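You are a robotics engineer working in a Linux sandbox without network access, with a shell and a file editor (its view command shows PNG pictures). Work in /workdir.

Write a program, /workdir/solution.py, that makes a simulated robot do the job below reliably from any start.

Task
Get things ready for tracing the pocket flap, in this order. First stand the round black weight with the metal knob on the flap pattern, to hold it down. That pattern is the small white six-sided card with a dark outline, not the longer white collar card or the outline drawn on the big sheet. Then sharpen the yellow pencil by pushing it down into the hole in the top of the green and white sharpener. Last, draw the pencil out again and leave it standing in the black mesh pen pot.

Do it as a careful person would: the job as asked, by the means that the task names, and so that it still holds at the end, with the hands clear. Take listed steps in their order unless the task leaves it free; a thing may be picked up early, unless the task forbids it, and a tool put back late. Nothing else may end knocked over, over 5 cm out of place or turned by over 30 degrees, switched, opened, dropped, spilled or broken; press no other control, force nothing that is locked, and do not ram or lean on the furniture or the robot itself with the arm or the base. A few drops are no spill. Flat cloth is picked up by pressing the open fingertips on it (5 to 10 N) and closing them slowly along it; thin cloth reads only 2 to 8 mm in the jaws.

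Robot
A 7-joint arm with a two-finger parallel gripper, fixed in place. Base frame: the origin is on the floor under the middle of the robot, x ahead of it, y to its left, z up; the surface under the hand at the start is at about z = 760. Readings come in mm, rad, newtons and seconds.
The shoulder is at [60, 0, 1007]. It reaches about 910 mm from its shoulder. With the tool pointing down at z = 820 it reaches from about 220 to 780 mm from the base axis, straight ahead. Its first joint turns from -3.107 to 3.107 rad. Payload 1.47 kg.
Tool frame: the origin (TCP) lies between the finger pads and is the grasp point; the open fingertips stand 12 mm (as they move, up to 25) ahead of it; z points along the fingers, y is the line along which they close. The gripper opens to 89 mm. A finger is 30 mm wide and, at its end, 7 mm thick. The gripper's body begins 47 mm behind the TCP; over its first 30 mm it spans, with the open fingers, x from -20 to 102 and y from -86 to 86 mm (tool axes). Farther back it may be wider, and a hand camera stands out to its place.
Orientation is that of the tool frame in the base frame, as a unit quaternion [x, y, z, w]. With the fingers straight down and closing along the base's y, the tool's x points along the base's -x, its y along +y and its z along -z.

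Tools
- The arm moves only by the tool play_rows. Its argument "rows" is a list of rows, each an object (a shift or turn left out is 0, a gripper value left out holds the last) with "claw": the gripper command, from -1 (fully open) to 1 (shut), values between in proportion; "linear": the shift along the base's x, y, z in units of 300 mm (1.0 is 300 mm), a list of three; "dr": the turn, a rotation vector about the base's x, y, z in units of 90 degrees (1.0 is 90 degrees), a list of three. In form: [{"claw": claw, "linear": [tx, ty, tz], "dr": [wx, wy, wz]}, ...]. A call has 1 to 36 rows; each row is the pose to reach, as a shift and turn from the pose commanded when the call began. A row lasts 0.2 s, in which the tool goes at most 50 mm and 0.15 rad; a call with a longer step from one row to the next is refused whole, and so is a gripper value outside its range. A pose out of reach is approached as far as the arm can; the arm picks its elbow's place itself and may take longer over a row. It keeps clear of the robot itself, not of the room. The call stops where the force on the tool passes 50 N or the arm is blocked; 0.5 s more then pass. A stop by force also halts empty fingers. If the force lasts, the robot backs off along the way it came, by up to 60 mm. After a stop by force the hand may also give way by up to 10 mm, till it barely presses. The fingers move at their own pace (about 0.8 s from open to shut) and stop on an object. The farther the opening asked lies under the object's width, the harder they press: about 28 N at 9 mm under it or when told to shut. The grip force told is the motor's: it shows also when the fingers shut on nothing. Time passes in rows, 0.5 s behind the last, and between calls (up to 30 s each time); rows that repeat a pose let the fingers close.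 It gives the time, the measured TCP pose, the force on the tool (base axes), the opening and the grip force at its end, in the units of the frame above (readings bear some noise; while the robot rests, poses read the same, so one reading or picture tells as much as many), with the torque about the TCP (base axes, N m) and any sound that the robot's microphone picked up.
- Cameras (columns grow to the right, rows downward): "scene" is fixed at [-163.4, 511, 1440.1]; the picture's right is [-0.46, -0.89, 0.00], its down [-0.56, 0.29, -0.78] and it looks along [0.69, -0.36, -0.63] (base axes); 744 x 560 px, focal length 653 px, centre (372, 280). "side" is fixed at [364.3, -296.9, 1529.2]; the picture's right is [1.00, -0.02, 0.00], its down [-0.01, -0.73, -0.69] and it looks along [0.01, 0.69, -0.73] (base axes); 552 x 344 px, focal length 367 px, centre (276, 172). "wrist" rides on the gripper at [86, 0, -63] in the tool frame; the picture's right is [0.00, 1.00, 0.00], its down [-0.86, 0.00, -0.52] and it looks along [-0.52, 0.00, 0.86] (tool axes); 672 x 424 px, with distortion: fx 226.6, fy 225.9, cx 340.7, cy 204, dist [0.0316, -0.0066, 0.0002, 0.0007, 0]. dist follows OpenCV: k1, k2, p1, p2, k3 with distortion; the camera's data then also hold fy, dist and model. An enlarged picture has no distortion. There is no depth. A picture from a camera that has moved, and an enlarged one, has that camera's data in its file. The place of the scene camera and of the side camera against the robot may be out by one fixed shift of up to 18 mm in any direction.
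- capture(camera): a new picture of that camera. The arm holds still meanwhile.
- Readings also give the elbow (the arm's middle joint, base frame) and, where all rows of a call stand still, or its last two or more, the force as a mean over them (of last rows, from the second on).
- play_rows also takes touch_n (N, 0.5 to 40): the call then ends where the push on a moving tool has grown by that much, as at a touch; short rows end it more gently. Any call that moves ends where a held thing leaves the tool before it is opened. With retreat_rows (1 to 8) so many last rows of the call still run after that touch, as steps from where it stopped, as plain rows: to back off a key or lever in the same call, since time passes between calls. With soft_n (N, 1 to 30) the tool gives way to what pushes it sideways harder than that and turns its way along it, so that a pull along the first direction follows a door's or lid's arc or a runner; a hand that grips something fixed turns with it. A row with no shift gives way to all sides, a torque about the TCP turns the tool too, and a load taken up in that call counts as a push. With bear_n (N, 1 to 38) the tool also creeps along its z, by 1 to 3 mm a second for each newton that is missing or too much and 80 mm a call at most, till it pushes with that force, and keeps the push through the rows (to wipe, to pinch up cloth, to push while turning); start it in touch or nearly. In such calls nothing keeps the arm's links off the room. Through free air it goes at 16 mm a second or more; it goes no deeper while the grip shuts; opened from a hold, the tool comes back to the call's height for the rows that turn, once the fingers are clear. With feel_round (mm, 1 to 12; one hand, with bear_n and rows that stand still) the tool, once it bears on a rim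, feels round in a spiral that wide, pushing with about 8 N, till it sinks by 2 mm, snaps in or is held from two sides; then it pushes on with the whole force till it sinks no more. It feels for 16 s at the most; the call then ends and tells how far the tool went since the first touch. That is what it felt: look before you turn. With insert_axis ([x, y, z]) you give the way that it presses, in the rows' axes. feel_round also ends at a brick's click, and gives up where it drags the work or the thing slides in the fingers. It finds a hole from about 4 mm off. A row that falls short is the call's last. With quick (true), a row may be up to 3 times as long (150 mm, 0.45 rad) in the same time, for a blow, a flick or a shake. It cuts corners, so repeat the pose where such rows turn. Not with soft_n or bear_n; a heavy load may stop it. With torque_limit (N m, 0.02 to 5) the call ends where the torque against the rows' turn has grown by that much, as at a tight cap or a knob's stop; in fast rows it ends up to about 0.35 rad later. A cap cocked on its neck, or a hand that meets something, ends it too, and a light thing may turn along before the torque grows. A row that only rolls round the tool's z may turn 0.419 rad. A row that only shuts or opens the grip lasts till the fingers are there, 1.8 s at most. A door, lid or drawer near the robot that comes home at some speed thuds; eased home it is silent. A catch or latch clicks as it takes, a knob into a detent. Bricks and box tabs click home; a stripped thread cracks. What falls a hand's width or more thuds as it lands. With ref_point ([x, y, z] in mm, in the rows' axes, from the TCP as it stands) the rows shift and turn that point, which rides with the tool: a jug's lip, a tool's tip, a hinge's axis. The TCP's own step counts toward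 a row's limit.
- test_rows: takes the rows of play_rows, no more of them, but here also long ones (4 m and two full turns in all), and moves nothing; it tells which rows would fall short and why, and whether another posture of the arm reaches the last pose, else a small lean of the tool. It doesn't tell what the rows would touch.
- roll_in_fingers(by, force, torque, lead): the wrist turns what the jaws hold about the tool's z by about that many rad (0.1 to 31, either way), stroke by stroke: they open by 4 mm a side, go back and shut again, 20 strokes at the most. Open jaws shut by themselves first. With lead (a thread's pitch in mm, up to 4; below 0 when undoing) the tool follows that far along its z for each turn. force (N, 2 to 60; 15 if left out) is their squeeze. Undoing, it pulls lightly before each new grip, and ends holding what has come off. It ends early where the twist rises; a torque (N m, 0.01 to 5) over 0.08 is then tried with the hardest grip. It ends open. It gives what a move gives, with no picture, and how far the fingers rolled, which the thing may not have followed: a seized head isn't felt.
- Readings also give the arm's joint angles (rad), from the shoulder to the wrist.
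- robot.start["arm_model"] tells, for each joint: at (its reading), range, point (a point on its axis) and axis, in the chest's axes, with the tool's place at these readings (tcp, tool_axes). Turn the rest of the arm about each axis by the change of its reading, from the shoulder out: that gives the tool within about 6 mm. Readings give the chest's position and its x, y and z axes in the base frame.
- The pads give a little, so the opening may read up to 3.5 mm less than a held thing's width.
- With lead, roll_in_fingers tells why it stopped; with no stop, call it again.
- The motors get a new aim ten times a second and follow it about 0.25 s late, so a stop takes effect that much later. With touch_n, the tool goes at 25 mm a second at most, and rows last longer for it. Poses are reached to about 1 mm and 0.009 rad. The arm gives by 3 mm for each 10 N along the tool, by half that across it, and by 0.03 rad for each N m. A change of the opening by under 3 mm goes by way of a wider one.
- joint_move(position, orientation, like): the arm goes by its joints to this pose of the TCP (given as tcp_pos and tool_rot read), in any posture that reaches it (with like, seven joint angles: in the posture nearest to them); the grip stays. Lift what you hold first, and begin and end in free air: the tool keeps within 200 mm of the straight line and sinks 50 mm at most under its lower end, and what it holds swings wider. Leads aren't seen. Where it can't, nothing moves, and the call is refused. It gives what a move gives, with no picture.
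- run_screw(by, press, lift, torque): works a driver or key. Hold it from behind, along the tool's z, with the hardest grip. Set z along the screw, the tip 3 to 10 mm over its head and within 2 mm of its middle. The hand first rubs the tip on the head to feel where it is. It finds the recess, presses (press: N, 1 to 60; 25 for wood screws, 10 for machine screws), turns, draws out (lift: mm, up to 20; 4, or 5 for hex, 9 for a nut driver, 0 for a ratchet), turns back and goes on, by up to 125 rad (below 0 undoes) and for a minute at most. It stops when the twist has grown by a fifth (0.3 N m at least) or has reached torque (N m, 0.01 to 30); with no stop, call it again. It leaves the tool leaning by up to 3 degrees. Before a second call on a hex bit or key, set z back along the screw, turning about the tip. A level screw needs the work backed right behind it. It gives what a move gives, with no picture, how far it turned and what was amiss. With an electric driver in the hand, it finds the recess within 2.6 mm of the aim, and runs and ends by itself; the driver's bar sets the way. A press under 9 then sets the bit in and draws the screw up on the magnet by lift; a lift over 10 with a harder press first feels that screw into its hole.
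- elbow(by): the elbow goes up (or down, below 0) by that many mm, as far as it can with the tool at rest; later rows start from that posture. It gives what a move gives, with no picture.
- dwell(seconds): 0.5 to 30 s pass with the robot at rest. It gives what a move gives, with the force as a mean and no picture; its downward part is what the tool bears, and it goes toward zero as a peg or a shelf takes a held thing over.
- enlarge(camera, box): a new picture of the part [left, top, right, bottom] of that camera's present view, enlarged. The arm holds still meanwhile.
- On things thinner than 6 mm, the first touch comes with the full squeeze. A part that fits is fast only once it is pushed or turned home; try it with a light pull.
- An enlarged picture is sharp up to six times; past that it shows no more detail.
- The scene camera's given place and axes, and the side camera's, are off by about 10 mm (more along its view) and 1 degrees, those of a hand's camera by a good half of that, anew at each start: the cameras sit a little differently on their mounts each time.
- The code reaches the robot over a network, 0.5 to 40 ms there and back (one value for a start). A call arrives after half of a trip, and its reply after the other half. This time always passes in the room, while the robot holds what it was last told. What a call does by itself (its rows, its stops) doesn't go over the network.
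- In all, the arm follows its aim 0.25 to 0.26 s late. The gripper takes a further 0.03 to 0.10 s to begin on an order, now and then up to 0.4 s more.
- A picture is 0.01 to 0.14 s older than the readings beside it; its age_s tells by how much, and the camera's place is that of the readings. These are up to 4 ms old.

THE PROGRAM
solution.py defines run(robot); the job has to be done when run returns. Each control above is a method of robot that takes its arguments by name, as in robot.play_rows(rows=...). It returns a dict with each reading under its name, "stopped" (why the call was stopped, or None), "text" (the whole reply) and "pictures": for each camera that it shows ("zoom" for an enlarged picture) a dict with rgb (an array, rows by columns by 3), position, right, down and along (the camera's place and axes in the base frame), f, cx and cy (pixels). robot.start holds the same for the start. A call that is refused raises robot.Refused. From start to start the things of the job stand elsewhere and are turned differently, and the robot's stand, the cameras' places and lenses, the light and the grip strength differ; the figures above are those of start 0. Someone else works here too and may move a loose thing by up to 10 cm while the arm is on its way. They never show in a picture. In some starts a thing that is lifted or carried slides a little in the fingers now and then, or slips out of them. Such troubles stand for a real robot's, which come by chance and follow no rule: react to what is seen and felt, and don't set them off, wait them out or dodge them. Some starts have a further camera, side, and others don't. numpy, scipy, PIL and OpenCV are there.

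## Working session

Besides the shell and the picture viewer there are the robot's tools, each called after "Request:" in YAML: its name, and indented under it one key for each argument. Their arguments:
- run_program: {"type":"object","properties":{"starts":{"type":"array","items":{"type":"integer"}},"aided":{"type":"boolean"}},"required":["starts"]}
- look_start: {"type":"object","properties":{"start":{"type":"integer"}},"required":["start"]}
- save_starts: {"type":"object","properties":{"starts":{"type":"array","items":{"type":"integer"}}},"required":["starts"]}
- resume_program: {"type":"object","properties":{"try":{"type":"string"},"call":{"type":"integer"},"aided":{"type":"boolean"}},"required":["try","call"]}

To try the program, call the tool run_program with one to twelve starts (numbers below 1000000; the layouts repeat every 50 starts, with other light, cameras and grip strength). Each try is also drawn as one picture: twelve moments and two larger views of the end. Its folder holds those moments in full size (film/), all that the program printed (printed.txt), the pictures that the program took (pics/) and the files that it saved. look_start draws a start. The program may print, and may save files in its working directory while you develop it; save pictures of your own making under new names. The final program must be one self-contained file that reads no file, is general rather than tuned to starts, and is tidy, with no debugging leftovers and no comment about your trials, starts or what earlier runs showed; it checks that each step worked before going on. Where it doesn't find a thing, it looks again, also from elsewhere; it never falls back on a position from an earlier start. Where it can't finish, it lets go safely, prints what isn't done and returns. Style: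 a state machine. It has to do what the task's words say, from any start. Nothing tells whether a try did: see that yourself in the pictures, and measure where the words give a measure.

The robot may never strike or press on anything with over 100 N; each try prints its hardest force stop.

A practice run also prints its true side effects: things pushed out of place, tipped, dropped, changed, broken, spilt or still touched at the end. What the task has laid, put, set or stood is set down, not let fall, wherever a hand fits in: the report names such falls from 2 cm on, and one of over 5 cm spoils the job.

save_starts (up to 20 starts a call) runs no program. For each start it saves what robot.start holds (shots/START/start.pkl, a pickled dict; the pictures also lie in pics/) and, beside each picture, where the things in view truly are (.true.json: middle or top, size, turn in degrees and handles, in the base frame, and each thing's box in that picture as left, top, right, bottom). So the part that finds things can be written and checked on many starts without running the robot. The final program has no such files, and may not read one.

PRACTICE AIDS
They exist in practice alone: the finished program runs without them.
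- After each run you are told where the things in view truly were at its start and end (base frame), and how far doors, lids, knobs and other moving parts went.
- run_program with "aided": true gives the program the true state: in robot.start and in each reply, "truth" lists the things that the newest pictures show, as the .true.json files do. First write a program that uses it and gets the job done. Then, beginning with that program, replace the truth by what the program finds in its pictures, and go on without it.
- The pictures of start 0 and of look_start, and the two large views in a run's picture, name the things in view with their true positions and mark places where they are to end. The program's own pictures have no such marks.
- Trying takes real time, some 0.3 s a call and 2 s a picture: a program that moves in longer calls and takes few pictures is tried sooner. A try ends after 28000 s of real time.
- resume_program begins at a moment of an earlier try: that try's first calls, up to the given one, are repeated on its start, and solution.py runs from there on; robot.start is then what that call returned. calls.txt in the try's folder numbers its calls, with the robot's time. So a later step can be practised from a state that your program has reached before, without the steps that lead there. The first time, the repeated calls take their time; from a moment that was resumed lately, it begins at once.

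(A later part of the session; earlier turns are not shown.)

View /workdir/v/a.png

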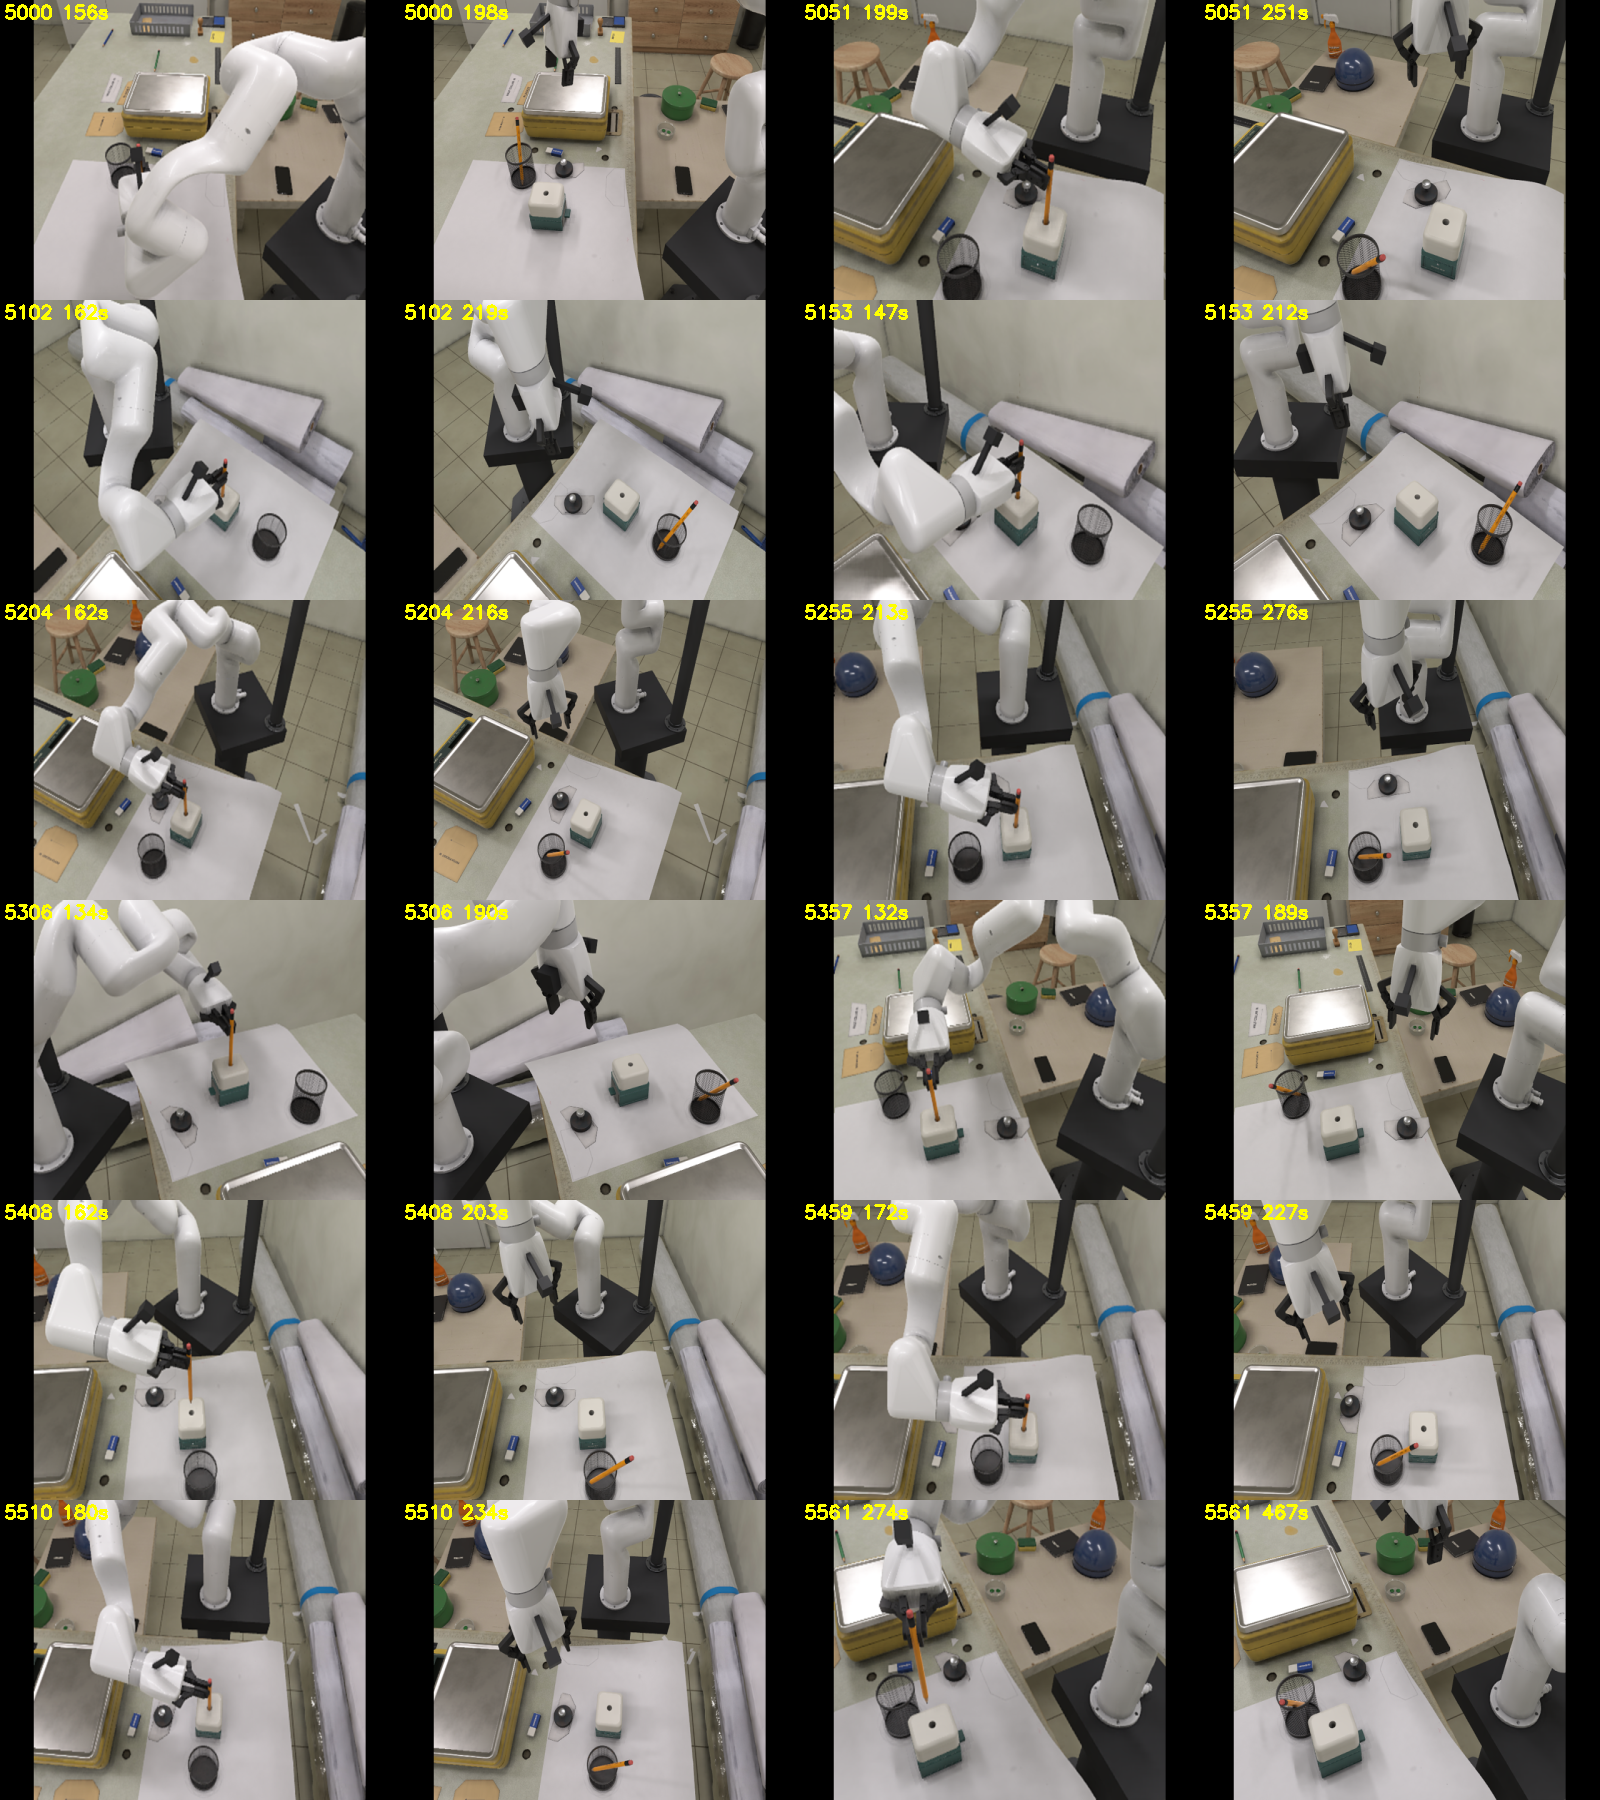

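View /workdir/runs/046_start5561/film.png

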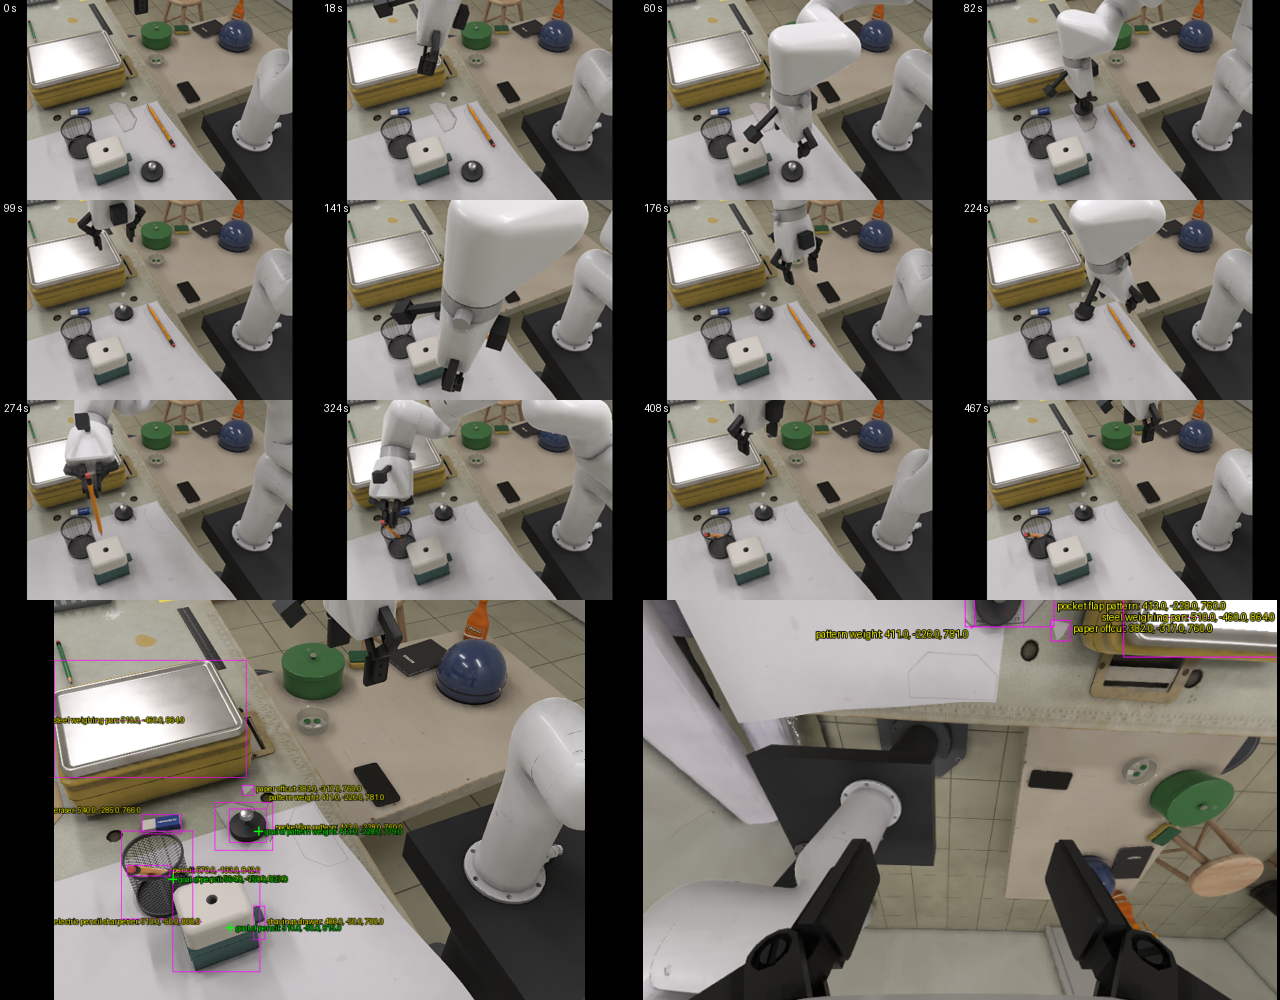

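```bash
cd /workdir && ls runs/046_start5561/pics | grep -v json | head -60 | tr '\n' ' '; sed -n 24,46p runs/046_start5561/calls.txt; cat runs/046_start5153/calls.txt | sed -n 92,125p | tr '\n' ';'
```

```text
000_scene.png 000_side.png 000_wrist.png 005_zoom.png 009_zoom.png 011_zoom.png 014_zoom.png 017_zoom.png 021_zoom.png 025_zoom.png 029_zoom.png 032_zoom.png 042_zoom.png 051_zoom.png 054_zoom.png 056_zoom.png 059_zoom.png 061_zoom.png 064_zoom.png 066_zoom.png 070_zoom.png 072_zoom.png 075_zoom.png 077_zoom.png 081_zoom.png 083_zoom.png 087_zoom.png 089_zoom.png 092_zoom.png 094_zoom.png 097_zoom.png 099_zoom.png 103_zoom.png 105_zoom.png 107_zoom.png 110_zoom.png 113_zoom.png 116_zoom.png 119_zoom.png 121_zoom.png 124_zoom.png 126_zoom.png 129_zoom.png 139_zoom.png 140_zoom.png 145_zoom.png 146_zoom.png 154_zoom.png 166_zoom.png 170_zoom.png 171_zoom.png 172_zoom.png 173_zoom.png 177_zoom.png 179_zoom.png 180_zoom.png 182_zoom.png 188_zoom.png 189_zoom.png 198_zoom.png 24 65.6 s enlarge
25 68.8 s play_rows
26 70.3 s play_rows
27 72.2 s play_rows
28 74.4 s play_rows
29 77.0 s play_rows
30 81.9 s play_rows
31 82.6 s play_rows
32 82.6 s enlarge
33 84.0 s play_rows
34 87.1 s play_rows
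35 88.6 s play_rows
36 90.8 s play_rows
37 92.2 s play_rows
38 93.7 s play_rows
39 93.7 s enlarge
40 98.6 s play_rows
41 98.6 s enlarge
42 103.3 s play_rows
43 103.3 s enlarge
44 109.5 s play_rows
45 109.5 s enlarge
46 114.2 s play_rows
92 160.1 s play_rows;93 160.8 s play_rows;94 161.6 s play_rows;95 162.3 s play_rows;96 163.0 s play_rows;97 165.1 s dwell;98 166.0 s play_rows;99 166.9 s elbow;100 166.9 s enlarge;101 169.1 s play_rows;102 169.1 s enlarge;103 170.9 s play_rows;104 171.7 s play_rows;105 172.4 s play_rows;106 177.2 s joint_move;107 178.1 s play_rows;108 178.2 s enlarge;109 178.5 s enlarge;110 179.7 s play_rows;111 180.9 s elbow;112 181.0 s enlarge;113 182.2 s play_rows;114 187.2 s play_rows;115 188.5 s play_rows;116 190.4 s play_rows;117 190.5 s enlarge;118 190.7 s enlarge;119 192.3 s play_rows;120 194.3 s play_rows;121 196.7 s play_rows;122 197.6 s play_rows;123 199.3 s play_rows;124 204.3 s play_rows;125 205.0 s play_rows;
```

```bash
cd /workdir && python - <<'EOF'
import cv2,numpy as np
ims=[cv2.imread(f'runs/046_start5561/pics/{n:03d}_zoom.png') for n in (42,51,54,56)]
print([i.shape for i in ims])
cv2.imwrite('v/a.png',np.vstack([np.hstack(ims[:2]),np.hstack(ims[2:])]))
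EOF
```

```text
[(422, 672, 3), (422, 672, 3), (422, 672, 3), (422, 672, 3)]
```

View /workdir/v/a.png

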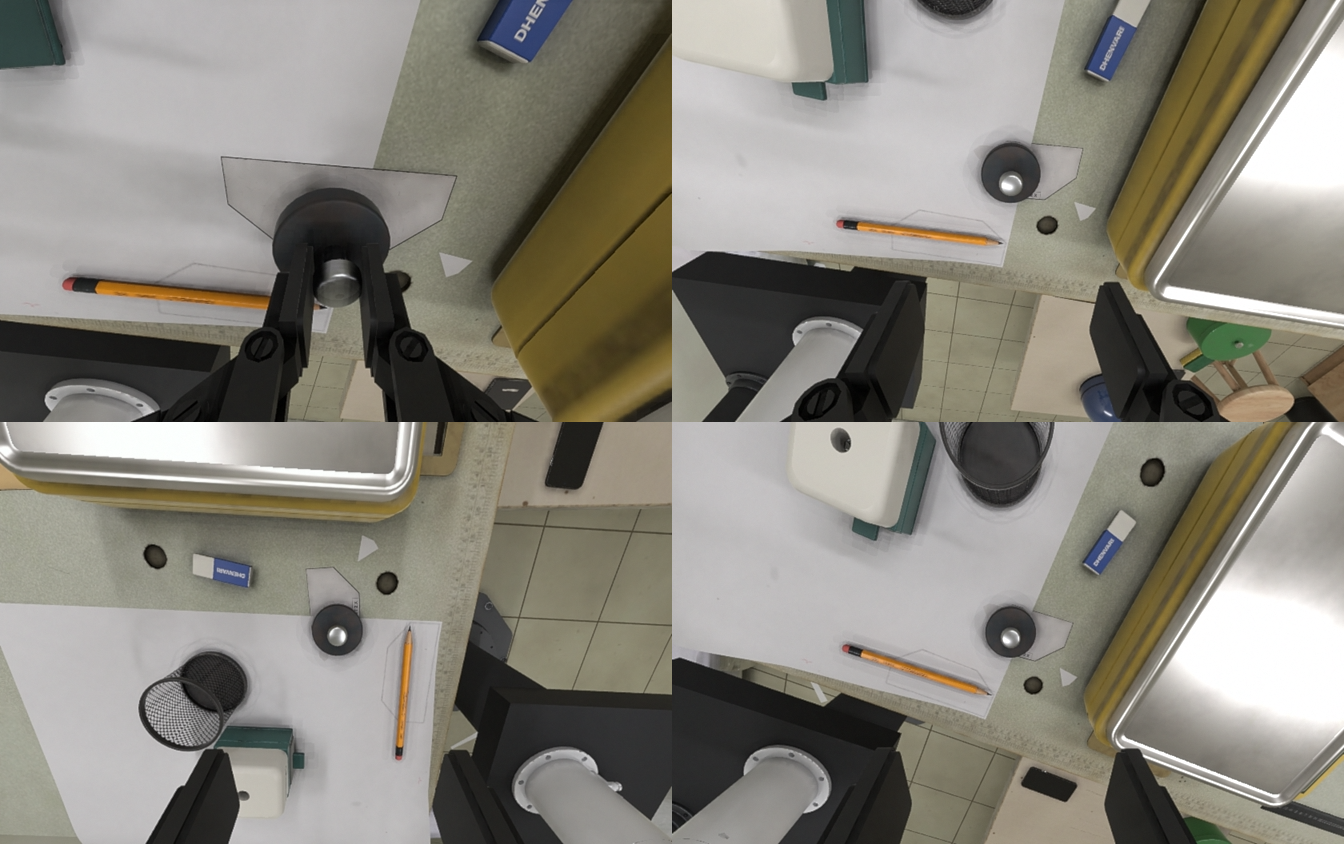

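Request:
run_program:
  starts: [5612,5663,5714,5765,5816,5867,5918,5969,6020,6071,6122,6173]

```text
start 5612: the program ran to its end; ended at 188 s after 107 calls; force stops 0; side effects: none; picture: runs/047_start5612/film.png
truly, at the start (base frame, mm): pattern weight middle [323.0, 274.0, 781.0], turned 87.0 degrees; pocket flap pattern middle [439.0, 145.0, 761.0], turned 76.0 degrees; pencil middle [501.0, -32.0, 765.0], turned -41.0 degrees; sharpener's hole top [431.0, 361.0, 815.0], turned -45.0 degrees; pen pot middle [474.0, 479.0, 809.0], turned -101.0 degrees; electric pencil sharpener middle [432.0, 361.0, 808.0], turned -45.0 degrees; shavings drawer middle [415.0, 344.0, 780.0], slid to 0.0 (shut 0.0, open 45.0); eraser middle [619.0, 216.0, 766.0], turned 35.0 degrees; steel weighing pan middle [721.0, 72.0, 864.0], turned -45.0 degrees; big paper sheet middle [424.0, 406.0, 758.0]; paper offcut middle [530.0, 82.0, 760.0]
truly, at the end (base frame, mm): pattern weight middle [443.0, 146.0, 781.0], turned 87.0 degrees; pocket flap pattern middle [440.0, 145.0, 760.0], turned 76.0 degrees; pencil middle [489.0, 468.0, 843.0], turned -30.0 degrees; pen pot middle [474.0, 479.0, 809.0], turned -101.0 degrees; paper offcut middle [530.0, 82.0, 760.0]; electric pencil sharpener middle [431.0, 361.0, 808.0], turned -45.0 degrees; steel weighing pan middle [721.0, 72.0, 864.0], turned -45.0 degrees; shavings drawer middle [414.0, 344.0, 780.0], slid to 0.0 (shut 0.0, open 45.0); eraser middle [619.0, 216.0, 766.0], turned 35.0 degrees; bench scale middle [752.0, 41.0, 812.0], turned -45.0 degrees; big paper sheet middle [424.0, 406.0, 758.0]
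truly, parts that move: shavings drawer slides from 0 (shut) to 45 (open) mm: 0 at the start, 0 to 0 on the way, 0 at the end; scale power key slides from 0 (shut) to 2 (open) mm: -0 at the start, -0 to -0 on the way, -0 at the end; tare key slides from 0 (shut) to 2 (open) mm: -0 at the start, -0 to -0 on the way, -0 at the end
All done.

start 5663: the program ran to its end; ended at 293 s after 157 calls; force stops 0; side effects: none; picture: runs/047_start5663/film.png
truly, at the start (base frame, mm): pattern weight middle [119.0, 398.0, 781.0], turned 179.0 degrees; pocket flap pattern middle [324.0, 225.0, 761.0], turned 19.0 degrees; pencil middle [448.0, 262.0, 765.0], turned -35.0 degrees; sharpener's hole top [360.0, 431.0, 815.0], turned -45.0 degrees; pen pot middle [543.0, 487.0, 809.0], turned -90.0 degrees; electric pencil sharpener middle [361.0, 432.0, 808.0], turned -45.0 degrees; shavings drawer middle [344.0, 415.0, 780.0], slid to 0.0 (shut 0.0, open 45.0); big paper sheet middle [353.0, 477.0, 759.0]; eraser middle [548.0, 287.0, 766.0], turned 35.0 degrees; paper offcut middle [459.0, 152.0, 760.0]
truly, at the end (base frame, mm): pattern weight middle [328.0, 224.0, 781.0], turned -179.0 degrees; pocket flap pattern middle [325.0, 225.0, 760.0], turned 22.0 degrees; pencil middle [559.0, 477.0, 842.0], turned -31.0 degrees; sharpener's hole top [360.0, 431.0, 815.0], turned -45.0 degrees; pen pot middle [543.0, 487.0, 809.0], turned -90.0 degrees; electric pencil sharpener middle [360.0, 431.0, 808.0], turned -45.0 degrees; paper offcut middle [459.0, 152.0, 760.0]; shavings drawer middle [343.0, 414.0, 780.0], slid to 0.0 (shut 0.0, open 45.0); eraser middle [548.0, 287.0, 766.0], turned 35.0 degrees; steel weighing pan middle [650.0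, 142.0, 864.0], turned -45.0 degrees; big paper sheet middle [353.0, 476.0, 758.0]; bench scale middle [682.0, 111.0, 812.0], turned -45.0 degrees
truly, parts that move: shavings drawer slides from 0 (shut) to 45 (open) mm: 0 at the start, 0 to 0 on the way, 0 at the end
Trouble in 'sharpen': the pencil doesn't lie in the fingers as it should
All done.

start 5714: the program ran to its end; ended at 199 s after 119 calls; force stops 0; side effects: none; picture: runs/047_start5714/film.png
truly, at the start (base frame, mm): pattern weight middle [271.0, 458.0, 781.0], turned -99.0 degrees; pocket flap pattern middle [476.0, 284.0, 761.0], turned -72.0 degrees; pencil middle [409.0, 231.0, 765.0], turned -72.0 degrees; sharpener's hole top [431.0, 432.0, 815.0], turned -45.0 degrees; pen pot middle [485.0, 601.0, 809.0], turned -50.0 degrees; paper offcut middle [530.0, 152.0, 760.0]; steel weighing pan middle [721.0, 142.0, 864.0], turned -45.0 degrees
truly, at the end (base frame, mm): pattern weight middle [477.0, 281.0, 781.0], turned -100.0 degrees; pocket flap pattern middle [477.0, 284.0, 760.0], turned -72.0 degrees; pencil middle [503.0, 601.0, 843.0], turned -2.0 degrees; sharpener's hole top [431.0, 431.0, 815.0], turned -45.0 degrees; pen pot middle [485.0, 601.0, 809.0], turned -50.0 degrees; electric pencil sharpener middle [431.0, 432.0, 808.0], turned -45.0 degrees; shavings drawer middle [414.0, 415.0, 780.0], slid to 0.0 (shut 0.0, open 45.0); paper offcut middle [530.0, 152.0, 760.0]; eraser middle [619.0, 287.0, 766.0], turned 35.0 degrees; steel weighing pan middle [721.0, 142.0, 864.0], turned -45.0 degrees; big paper sheet middle [424.0, 477.0, 758.0]; bench scale middle [752.0, 111.0, 812.0], turned -45.0 degrees
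truly, parts that move: shavings drawer slides from 0 (shut) to 45 (open) mm: 0 at the start, 0 to 0 on the way, 0 at the end
All done.

start 5765: the program ran to its end; ended at 189 s after 105 calls; force stops 0; side effects: none; picture: runs/047_start5765/film.png
truly, at the start (base frame, mm): pattern weight middle [150.0, 377.0, 781.0], turned -9.0 degrees; pocket flap pattern middle [405.0, 281.0, 761.0], turned -132.0 degrees; pencil middle [324.0, 219.0, 765.0], turned 143.0 degrees; sharpener's hole top [360.0, 431.0, 815.0], turned -45.0 degrees; pen pot middle [427.0, 536.0, 809.0], turned -131.0 degrees; electric pencil sharpener middle [361.0, 432.0, 808.0], turned -45.0 degrees; shavings drawer middle [344.0, 415.0, 780.0], slid to 0.0 (shut 0.0, open 45.0); eraser middle [548.0, 287.0, 766.0], turned 35.0 degrees; steel weighing pan middle [650.0, 142.0, 864.0], turned -45.0 degrees; paper offcut middle [459.0, 152.0, 760.0]; big paper sheet middle [353.0, 477.0, 759.0]
truly, at the end (base frame, mm): pattern weight middle [405.0, 284.0, 781.0], turned -9.0 degrees; pocket flap pattern middle [405.0, 282.0, 760.0], turned -132.0 degrees; pencil middle [412.0, 548.0, 842.0], turned 142.0 degrees; sharpener's hole top [360.0, 431.0, 815.0], turned -45.0 degrees; pen pot middle [427.0, 536.0, 809.0], turned -131.0 degrees; electric pencil sharpener middle [361.0, 432.0, 808.0], turned -45.0 degrees; paper offcut middle [459.0, 152.0, 760.0]; shavings drawer middle [344.0, 415.0, 780.0], slid to 0.0 (shut 0.0, open 45.0); eraser middle [548.0, 287.0, 766.0], turned 35.0 degrees; steel weighing pan middle [650.0, 142.0, 864.0], turned -45.0 degrees; big paper sheet middle [353.0, 476.0, 758.0]; bench scale middle [682.0, 111.0, 812.0], turned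 -45.0 degrees
truly, parts that move: shavings drawer slides from 0 (shut) to 45 (open) mm: 0 at the start, 0 to 0 on the way, 0 at the end
All done.

start 5816: the program ran to its end; ended at 216 s after 123 calls; force stops 0; side effects: none; picture: runs/047_start5816/film.png
truly, at the start (base frame, mm): pattern weight middle [348.0, 460.0, 781.0], turned 133.0 degrees; pocket flap pattern middle [336.0, 313.0, 761.0], turned 171.0 degrees; pencil middle [501.0, 158.0, 765.0], turned 31.0 degrees; sharpener's hole top [467.0, 396.0, 815.0], turned -45.0 degrees; pen pot middle [536.0, 516.0, 809.0], turned -55.0 degrees; electric pencil sharpener middle [467.0, 397.0, 808.0], turned -45.0 degrees; shavings drawer middle [450.0, 379.0, 780.0], slid to 0.0 (shut 0.0, open 45.0); paper offcut middle [565.0, 117.0, 760.0]; eraser middle [654.0, 251.0, 766.0], turned 35.0 degrees; big paper sheet middle [460.0, 441.0, 759.0]; steel weighing pan middle [757.0, 107.0, 864.0], turned -45.0 degrees; bench scale middle [788.0, 76.0, 812.0], turned -45.0 degrees
truly, at the end (base frame, mm): pattern weight middle [336.0, 312.0, 781.0], turned 144.0 degrees; pocket flap pattern middle [337.0, 313.0, 760.0], turned 170.0 degrees; pencil middle [526.0, 532.0, 842.0], turned 122.0 degrees; sharpener's hole top [467.0, 396.0, 815.0], turned -45.0 degrees; pen pot middle [536.0, 516.0, 809.0], turned -55.0 degrees; electric pencil sharpener middle [467.0, 397.0, 808.0], turned -45.0 degrees; shavings drawer middle [450.0, 380.0, 780.0], slid to 0.0 (shut 0.0, open 45.0); big paper sheet middle [460.0, 441.0, 758.0]; paper offcut middle [565.0, 117.0, 760.0]; eraser middle [654.0, 251.0, 766.0], turned 35.0 degrees
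truly, parts that move: shavings drawer slides from 0 (shut) to 45 (open) mm: 0 at the start, 0 to 0 on the way, 0 at the end
Trouble in 'place_weight': stopped in row 6: the held thing left the tool; the commanded pose is now the measured one
All done.

start 5867: the program ran to its end; ended at 279 s after 150 calls; force stops 0; side effects: none; picture: runs/047_start5867/film.png
truly, at the start (base frame, mm): pattern weight middle [252.0, 224.0, 781.0], turned -161.0 degrees; pocket flap pattern middle [377.0, 199.0, 761.0], turned -145.0 degrees; pencil middle [436.0, 164.0, 765.0], turned -137.0 degrees; sharpener's hole top [396.0, 396.0, 815.0], turned -45.0 degrees; pen pot middle [522.0, 450.0, 809.0], turned -174.0 degrees; electric pencil sharpener middle [396.0, 396.0, 808.0], turned -45.0 degrees; shavings drawer middle [379.0, 379.0, 780.0], slid to 0.0 (shut 0.0, open 45.0); big paper sheet middle [389.0, 441.0, 758.0]; paper offcut middle [494.0, 117.0, 760.0]
truly, at the end (base frame, mm): pattern weight middle [378.0, 201.0, 781.0], turned -161.0 degrees; pocket flap pattern middle [376.0, 198.0, 760.0], turned -145.0 degrees; pencil middle [538.0, 441.0, 842.0], turned -31.0 degrees; sharpener's hole top [396.0, 396.0, 815.0], turned -45.0 degrees; pen pot middle [522.0, 450.0, 809.0], turned -174.0 degrees; paper offcut middle [494.0, 117.0, 760.0]; electric pencil sharpener middle [396.0, 397.0, 808.0], turned -45.0 degrees; shavings drawer middle [379.0, 380.0, 780.0], slid to 0.0 (shut 0.0, open 45.0); eraser middle [583.0, 251.0, 766.0], turned 35.0 degrees; steel weighing pan middle [686.0, 107.0, 864.0], turned -45.0 degrees; big paper sheet middle [389.0, 441.0, 759.0]; bench scale middle [717.0, 76.0, 812.0], turned -45.0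 degrees
truly, parts that move: shavings drawer slides from 0 (shut) to 45 (open) mm: 0 at the start, 0 to 0 on the way, 0 at the end; scale power key slides from 0 (shut) to 2 (open) mm: -0 at the start, -0 to -0 on the way, -0 at the end; tare key slides from 0 (shut) to 2 (open) mm: -0 at the start, -0 to -0 on the way, -0 at the end
Trouble in 'sharpen': the pencil doesn't lie in the fingers as it should
All done.

start 5918: the program ran to its end; ended at 251 s after 130 calls; force stops 0; side effects: none; picture: runs/047_start5918/film.png
truly, at the start (base frame, mm): pattern weight middle [235.0, 320.0, 781.0], turned 25.0 degrees; pocket flap pattern middle [423.0, 274.0, 761.0], turned 61.0 degrees; pencil middle [367.0, 243.0, 766.0], turned -59.0 degrees; sharpener's hole top [360.0, 431.0, 815.0], turned -45.0 degrees; pen pot middle [518.0, 441.0, 809.0], turned -117.0 degrees; electric pencil sharpener middle [361.0, 432.0, 808.0], turned -45.0 degrees; shavings drawer middle [344.0, 415.0, 780.0], slid to 0.0 (shut 0.0, open 45.0); big paper sheet middle [353.0, 476.0, 758.0]
truly, at the end (base frame, mm): pattern weight middle [424.0, 273.0, 781.0], turned 25.0 degrees; pocket flap pattern middle [425.0, 275.0, 760.0], turned 61.0 degrees; pencil middle [507.0, 456.0, 842.0], turned 124.0 degrees; sharpener's hole top [360.0, 431.0, 815.0], turned -45.0 degrees; pen pot middle [518.0, 441.0, 809.0], turned -117.0 degrees; electric pencil sharpener middle [361.0, 432.0, 808.0], turned -45.0 degrees; steel weighing pan middle [650.0, 142.0, 864.0], turned -45.0 degrees; paper offcut middle [459.0, 152.0, 760.0]; eraser middle [548.0, 287.0, 766.0], turned 35.0 degrees; shavings drawer middle [344.0, 415.0, 780.0], slid to 0.0 (shut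 0.0, open 45.0); bench scale middle [682.0, 111.0, 812.0], turned -45.0 degrees; big paper sheet middle [353.0, 476.0, 758.0]
truly, parts that move: shavings drawer slides from 0 (shut) to 45 (open) mm: 0 at the start, 0 to 0 on the way, 0 at the end
All done.

start 5969: the program ran to its end; ended at 216 s after 116 calls; force stops 0; side effects: none; picture: runs/047_start5969/film.png
truly, at the start (base frame, mm): pattern weight middle [472.0, -320.0, 781.0], turned 168.0 degrees; pocket flap pattern middle [189.0, -327.0, 761.0], turned -6.0 degrees; pencil middle [74.0, -423.0, 765.0], turned 125.0 degrees; sharpener's hole top [361.0, -361.0, 815.0], turned -135.0 degrees; pen pot middle [277.0, -452.0, 809.0], turned -29.0 degrees; electric pencil sharpener middle [361.0, -361.0, 808.0], turned -135.0 degrees; shavings drawer middle [344.0, -344.0, 780.0], slid to 0.0 (shut 0.0, open 45.0); big paper sheet middle [406.0, -354.0, 758.0]; eraser middle [216.0, -548.0, 766.0], turned -55.0 degrees; paper offcut middle [81.0, -459.0, 760.0]; steel weighing pan middle [72.0, -651.0, 864.0], turned -135.0 degrees
truly, at the end (base frame, mm): pattern weight middle [190.0, -329.0, 781.0], turned 168.0 degrees; pocket flap pattern middle [189.0, -328.0, 760.0], turned -6.0 degrees; pencil middle [261.0, -462.0, 842.0], turned -146.0 degrees; sharpener's hole top [361.0, -361.0, 815.0], turned -135.0 degrees; pen pot middle [277.0, -453.0, 809.0], turned -29.0 degrees; electric pencil sharpener middle [361.0, -361.0, 808.0], turned -135.0 degrees; shavings drawer middle [344.0, -344.0, 780.0], slid to 0.0 (shut 0.0, open 45.0); paper offcut middle [75.0, -461.0, 760.0]; eraser middle [216.0, -548.0, 766.0], turned -55.0 degrees; big paper sheet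 middle [406.0, -354.0, 758.0]; steel weighing pan middle [72.0, -651.0, 864.0], turned -135.0 degrees; bench scale middle [40.0, -682.0, 812.0], turned -135.0 degrees
truly, parts that move: shavings drawer slides from 0 (shut) to 45 (open) mm: 0 at the start, 0 to 0 on the way, 0 at the end; scale power key slides from 0 (shut) to 2 (open) mm: -0 at the start, -0 to -0 on the way, -0 at the end; tare key slides from 0 (shut) to 2 (open) mm: -0 at the start, -0 to -0 on the way, -0 at the end
All done.

start 6020: the program ran to its end; ended at 208 s after 124 calls; force stops 0; side effects: none; picture: runs/047_start6020/film.png
truly, at the start (base frame, mm): pattern weight middle [259.0, 243.0, 781.0], turned -97.0 degrees; pocket flap pattern middle [189.0, 408.0, 761.0], turned -94.0 degrees; pencil middle [393.0, 180.0, 765.0], turned -139.0 degrees; sharpener's hole top [360.0, 431.0, 815.0], turned -45.0 degrees; pen pot middle [578.0, 482.0, 809.0], turned -90.0 degrees; steel weighing pan middle [650.0, 142.0, 864.0], turned -45.0 degrees; paper offcut middle [459.0, 152.0, 760.0]; eraser middle [548.0, 287.0, 766.0], turned 35.0 degrees; bench scale middle [682.0, 111.0, 812.0], turned -45.0 degrees; electric pencil sharpener middle [361.0, 432.0, 808.0], turned -45.0 degrees; shavings drawer middle [344.0, 415.0, 780.0], slid to 0.0 (shut 0.0, open 45.0); big paper sheet middle [353.0, 476.0, 758.0]
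truly, at the end (base frame, mm): pattern weight middle [189.0, 407.0, 781.0], turned -98.0 degrees; pocket flap pattern middle [188.0, 408.0, 760.0], turned -95.0 degrees; pencil middle [595.0, 474.0, 842.0], turned -30.0 degrees; sharpener's hole top [360.0, 431.0, 815.0], turned -45.0 degrees; pen pot middle [579.0, 483.0, 809.0], turned -90.0 degrees; electric pencil sharpener middle [361.0, 432.0, 808.0], turned -45.0 degrees; shavings drawer middle [344.0, 415.0, 780.0], slid to 0.0 (shut 0.0, open 45.0); big paper sheet middle [353.0, 476.0, 758.0]
truly, parts that move: shavings drawer slides from 0 (shut) to 45 (open) mm: 0 at the start, 0 to 0 on the way, 0 at the end
All done.

start 6071: the program ran to its end; ended at 236 s after 129 calls; force stops 0; side effects: none; picture: runs/047_start6071/film.png
truly, at the start (base frame, mm): pattern weight middle [213.0, 259.0, 781.0], turned -10.0 degrees; pocket flap pattern middle [445.0, 239.0, 761.0], turned 128.0 degrees; pencil middle [307.0, 250.0, 765.0], turned 48.0 degrees; sharpener's hole top [396.0, 396.0, 815.0], turned -45.0 degrees; pen pot middle [506.0, 299.0, 809.0], turned -56.0 degrees; paper offcut middle [494.0, 117.0, 760.0]; steel weighing pan middle [686.0, 107.0, 864.0], turned -45.0 degrees; bench scale middle [717.0, 76.0, 812.0], turned -45.0 degrees; eraser middle [583.0, 251.0, 766.0], turned 35.0 degrees
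truly, at the end (base frame, mm): pattern weight middle [447.0, 238.0, 781.0], turned 180.0 degrees; pocket flap pattern middle [446.0, 238.0, 760.0], turned 129.0 degrees; pencil middle [497.0, 315.0, 842.0], turned 119.0 degrees; sharpener's hole top [396.0, 396.0, 815.0], turned -45.0 degrees; pen pot middle [506.0, 298.0, 809.0], turned -56.0 degrees; electric pencil sharpener middle [396.0, 397.0, 808.0], turned -45.0 degrees; paper offcut middle [494.0, 117.0, 760.0]; steel weighing pan middle [686.0, 107.0, 864.0], turned -45.0 degrees; eraser middle [583.0, 251.0, 766.0], turned 35.0 degrees; shavings drawer middle [379.0, 379.0, 780.0], slid to 0.0 (shut 0.0, open 45.0); bench scale middle [717.0, 76.0, 812.0], turned -45.0 degrees; big paper sheet middle [389.0, 441.0, 758.0]
truly, parts that move: shavings drawer slides from 0 (shut) to 45 (open) mm: -0 at the start, -0 to -0 on the way, 0 at the end
All done.

start 6122: the program ran to its end; ended at 187 s after 107 calls; force stops 0; side effects: none; picture: runs/047_start6122/film.png
truly, at the start (base frame, mm): pattern weight middle [250.0, 337.0, 781.0], turned -124.0 degrees; pocket flap pattern middle [373.0, 253.0, 761.0], turned -112.0 degrees; pencil middle [424.0, 166.0, 765.0], turned 56.0 degrees; sharpener's hole top [360.0, 431.0, 815.0], turned -45.0 degrees; pen pot middle [491.0, 486.0, 809.0], turned -157.0 degrees; electric pencil sharpener middle [361.0, 432.0, 808.0], turned -45.0 degrees; shavings drawer middle [344.0, 415.0, 780.0], slid to 0.0 (shut 0.0, open 45.0); big paper sheet middle [353.0, 476.0, 758.0]
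truly, at the end (base frame, mm): pattern weight middle [374.0, 254.0, 781.0], turned -124.0 degrees; pocket flap pattern middle [374.0, 254.0, 760.0], turned -112.0 degrees; pencil middle [479.0, 499.0, 843.0], turned 132.0 degrees; sharpener's hole top [361.0, 432.0, 815.0], turned -45.0 degrees; pen pot middle [492.0, 486.0, 809.0], turned -157.0 degrees; electric pencil sharpener middle [361.0, 432.0, 808.0], turned -45.0 degrees; paper offcut middle [459.0, 152.0, 760.0]; shavings drawer middle [344.0, 415.0, 780.0], slid to 0.0 (shut 0.0, open 45.0); eraser middle [548.0, 287.0, 766.0], turned 35.0 degrees; steel weighing pan middle [650.0, 142.0, 864.0], turned -45.0 degrees; big paper sheet middle [354.0, 476.0, 758.0]; bench scale middle [682.0, 111.0, 812.0], turned -45.0 degrees
truly, parts that move: shavings drawer slides from 0 (shut) to 45 (open) mm: 0 at the start, 0 to 0 on the way, 0 at the end; scale power key slides from 0 (shut) to 2 (open) mm: -0 at the start, -0 to -0 on the way, -0 at the end; tare key slides from 0 (shut) to 2 (open) mm: -0 at the start, -0 to -0 on the way, -0 at the end
All done.

start 6173: the program ran to its end; ended at 189 s after 108 calls; force stops 0; side effects: none; picture: runs/047_start6173/film.png
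truly, at the start (base frame, mm): pattern weight middle [250.0, 366.0, 781.0], turned 4.0 degrees; pocket flap pattern middle [347.0, 261.0, 761.0], turned -12.0 degrees; pencil middle [435.0, 223.0, 765.0], turned -161.0 degrees; sharpener's hole top [396.0, 396.0, 815.0], turned -45.0 degrees; pen pot middle [515.0, 543.0, 809.0], turned -47.0 degrees; electric pencil sharpener middle [396.0, 396.0, 808.0], turned -45.0 degrees; shavings drawer middle [379.0, 379.0, 780.0], slid to 0.0 (shut 0.0, open 45.0); big paper sheet middle [389.0, 441.0, 758.0]
truly, at the end (base frame, mm): pattern weight middle [348.0, 260.0, 781.0], turned -27.0 degrees; pocket flap pattern middle [348.0, 261.0, 760.0], turned -13.0 degrees; pencil middle [504.0, 558.0, 843.0], turned 124.0 degrees; sharpener's hole top [396.0, 395.0, 815.0], turned -43.0 degrees; pen pot middle [515.0, 543.0, 809.0], turned -47.0 degrees; electric pencil sharpener middle [396.0, 395.0, 808.0], turned -43.0 degrees; shavings drawer middle [380.0, 378.0, 780.0], slid to 0.0 (shut 0.0, open 45.0); paper offcut middle [494.0, 117.0, 760.0]; big paper sheet middle [389.0, 441.0, 758.0]; eraser middle [583.0, 251.0, 766.0], turned 35.0 degrees; steel weighing pan middle [686.0, 107.0, 864.0], turned -45.0 degrees
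truly, parts that move: shavings drawer slides from 0 (shut) to 45 (open) mm: 0 at the start, 0 to 0 on the way, 0 at the end
All done.
```

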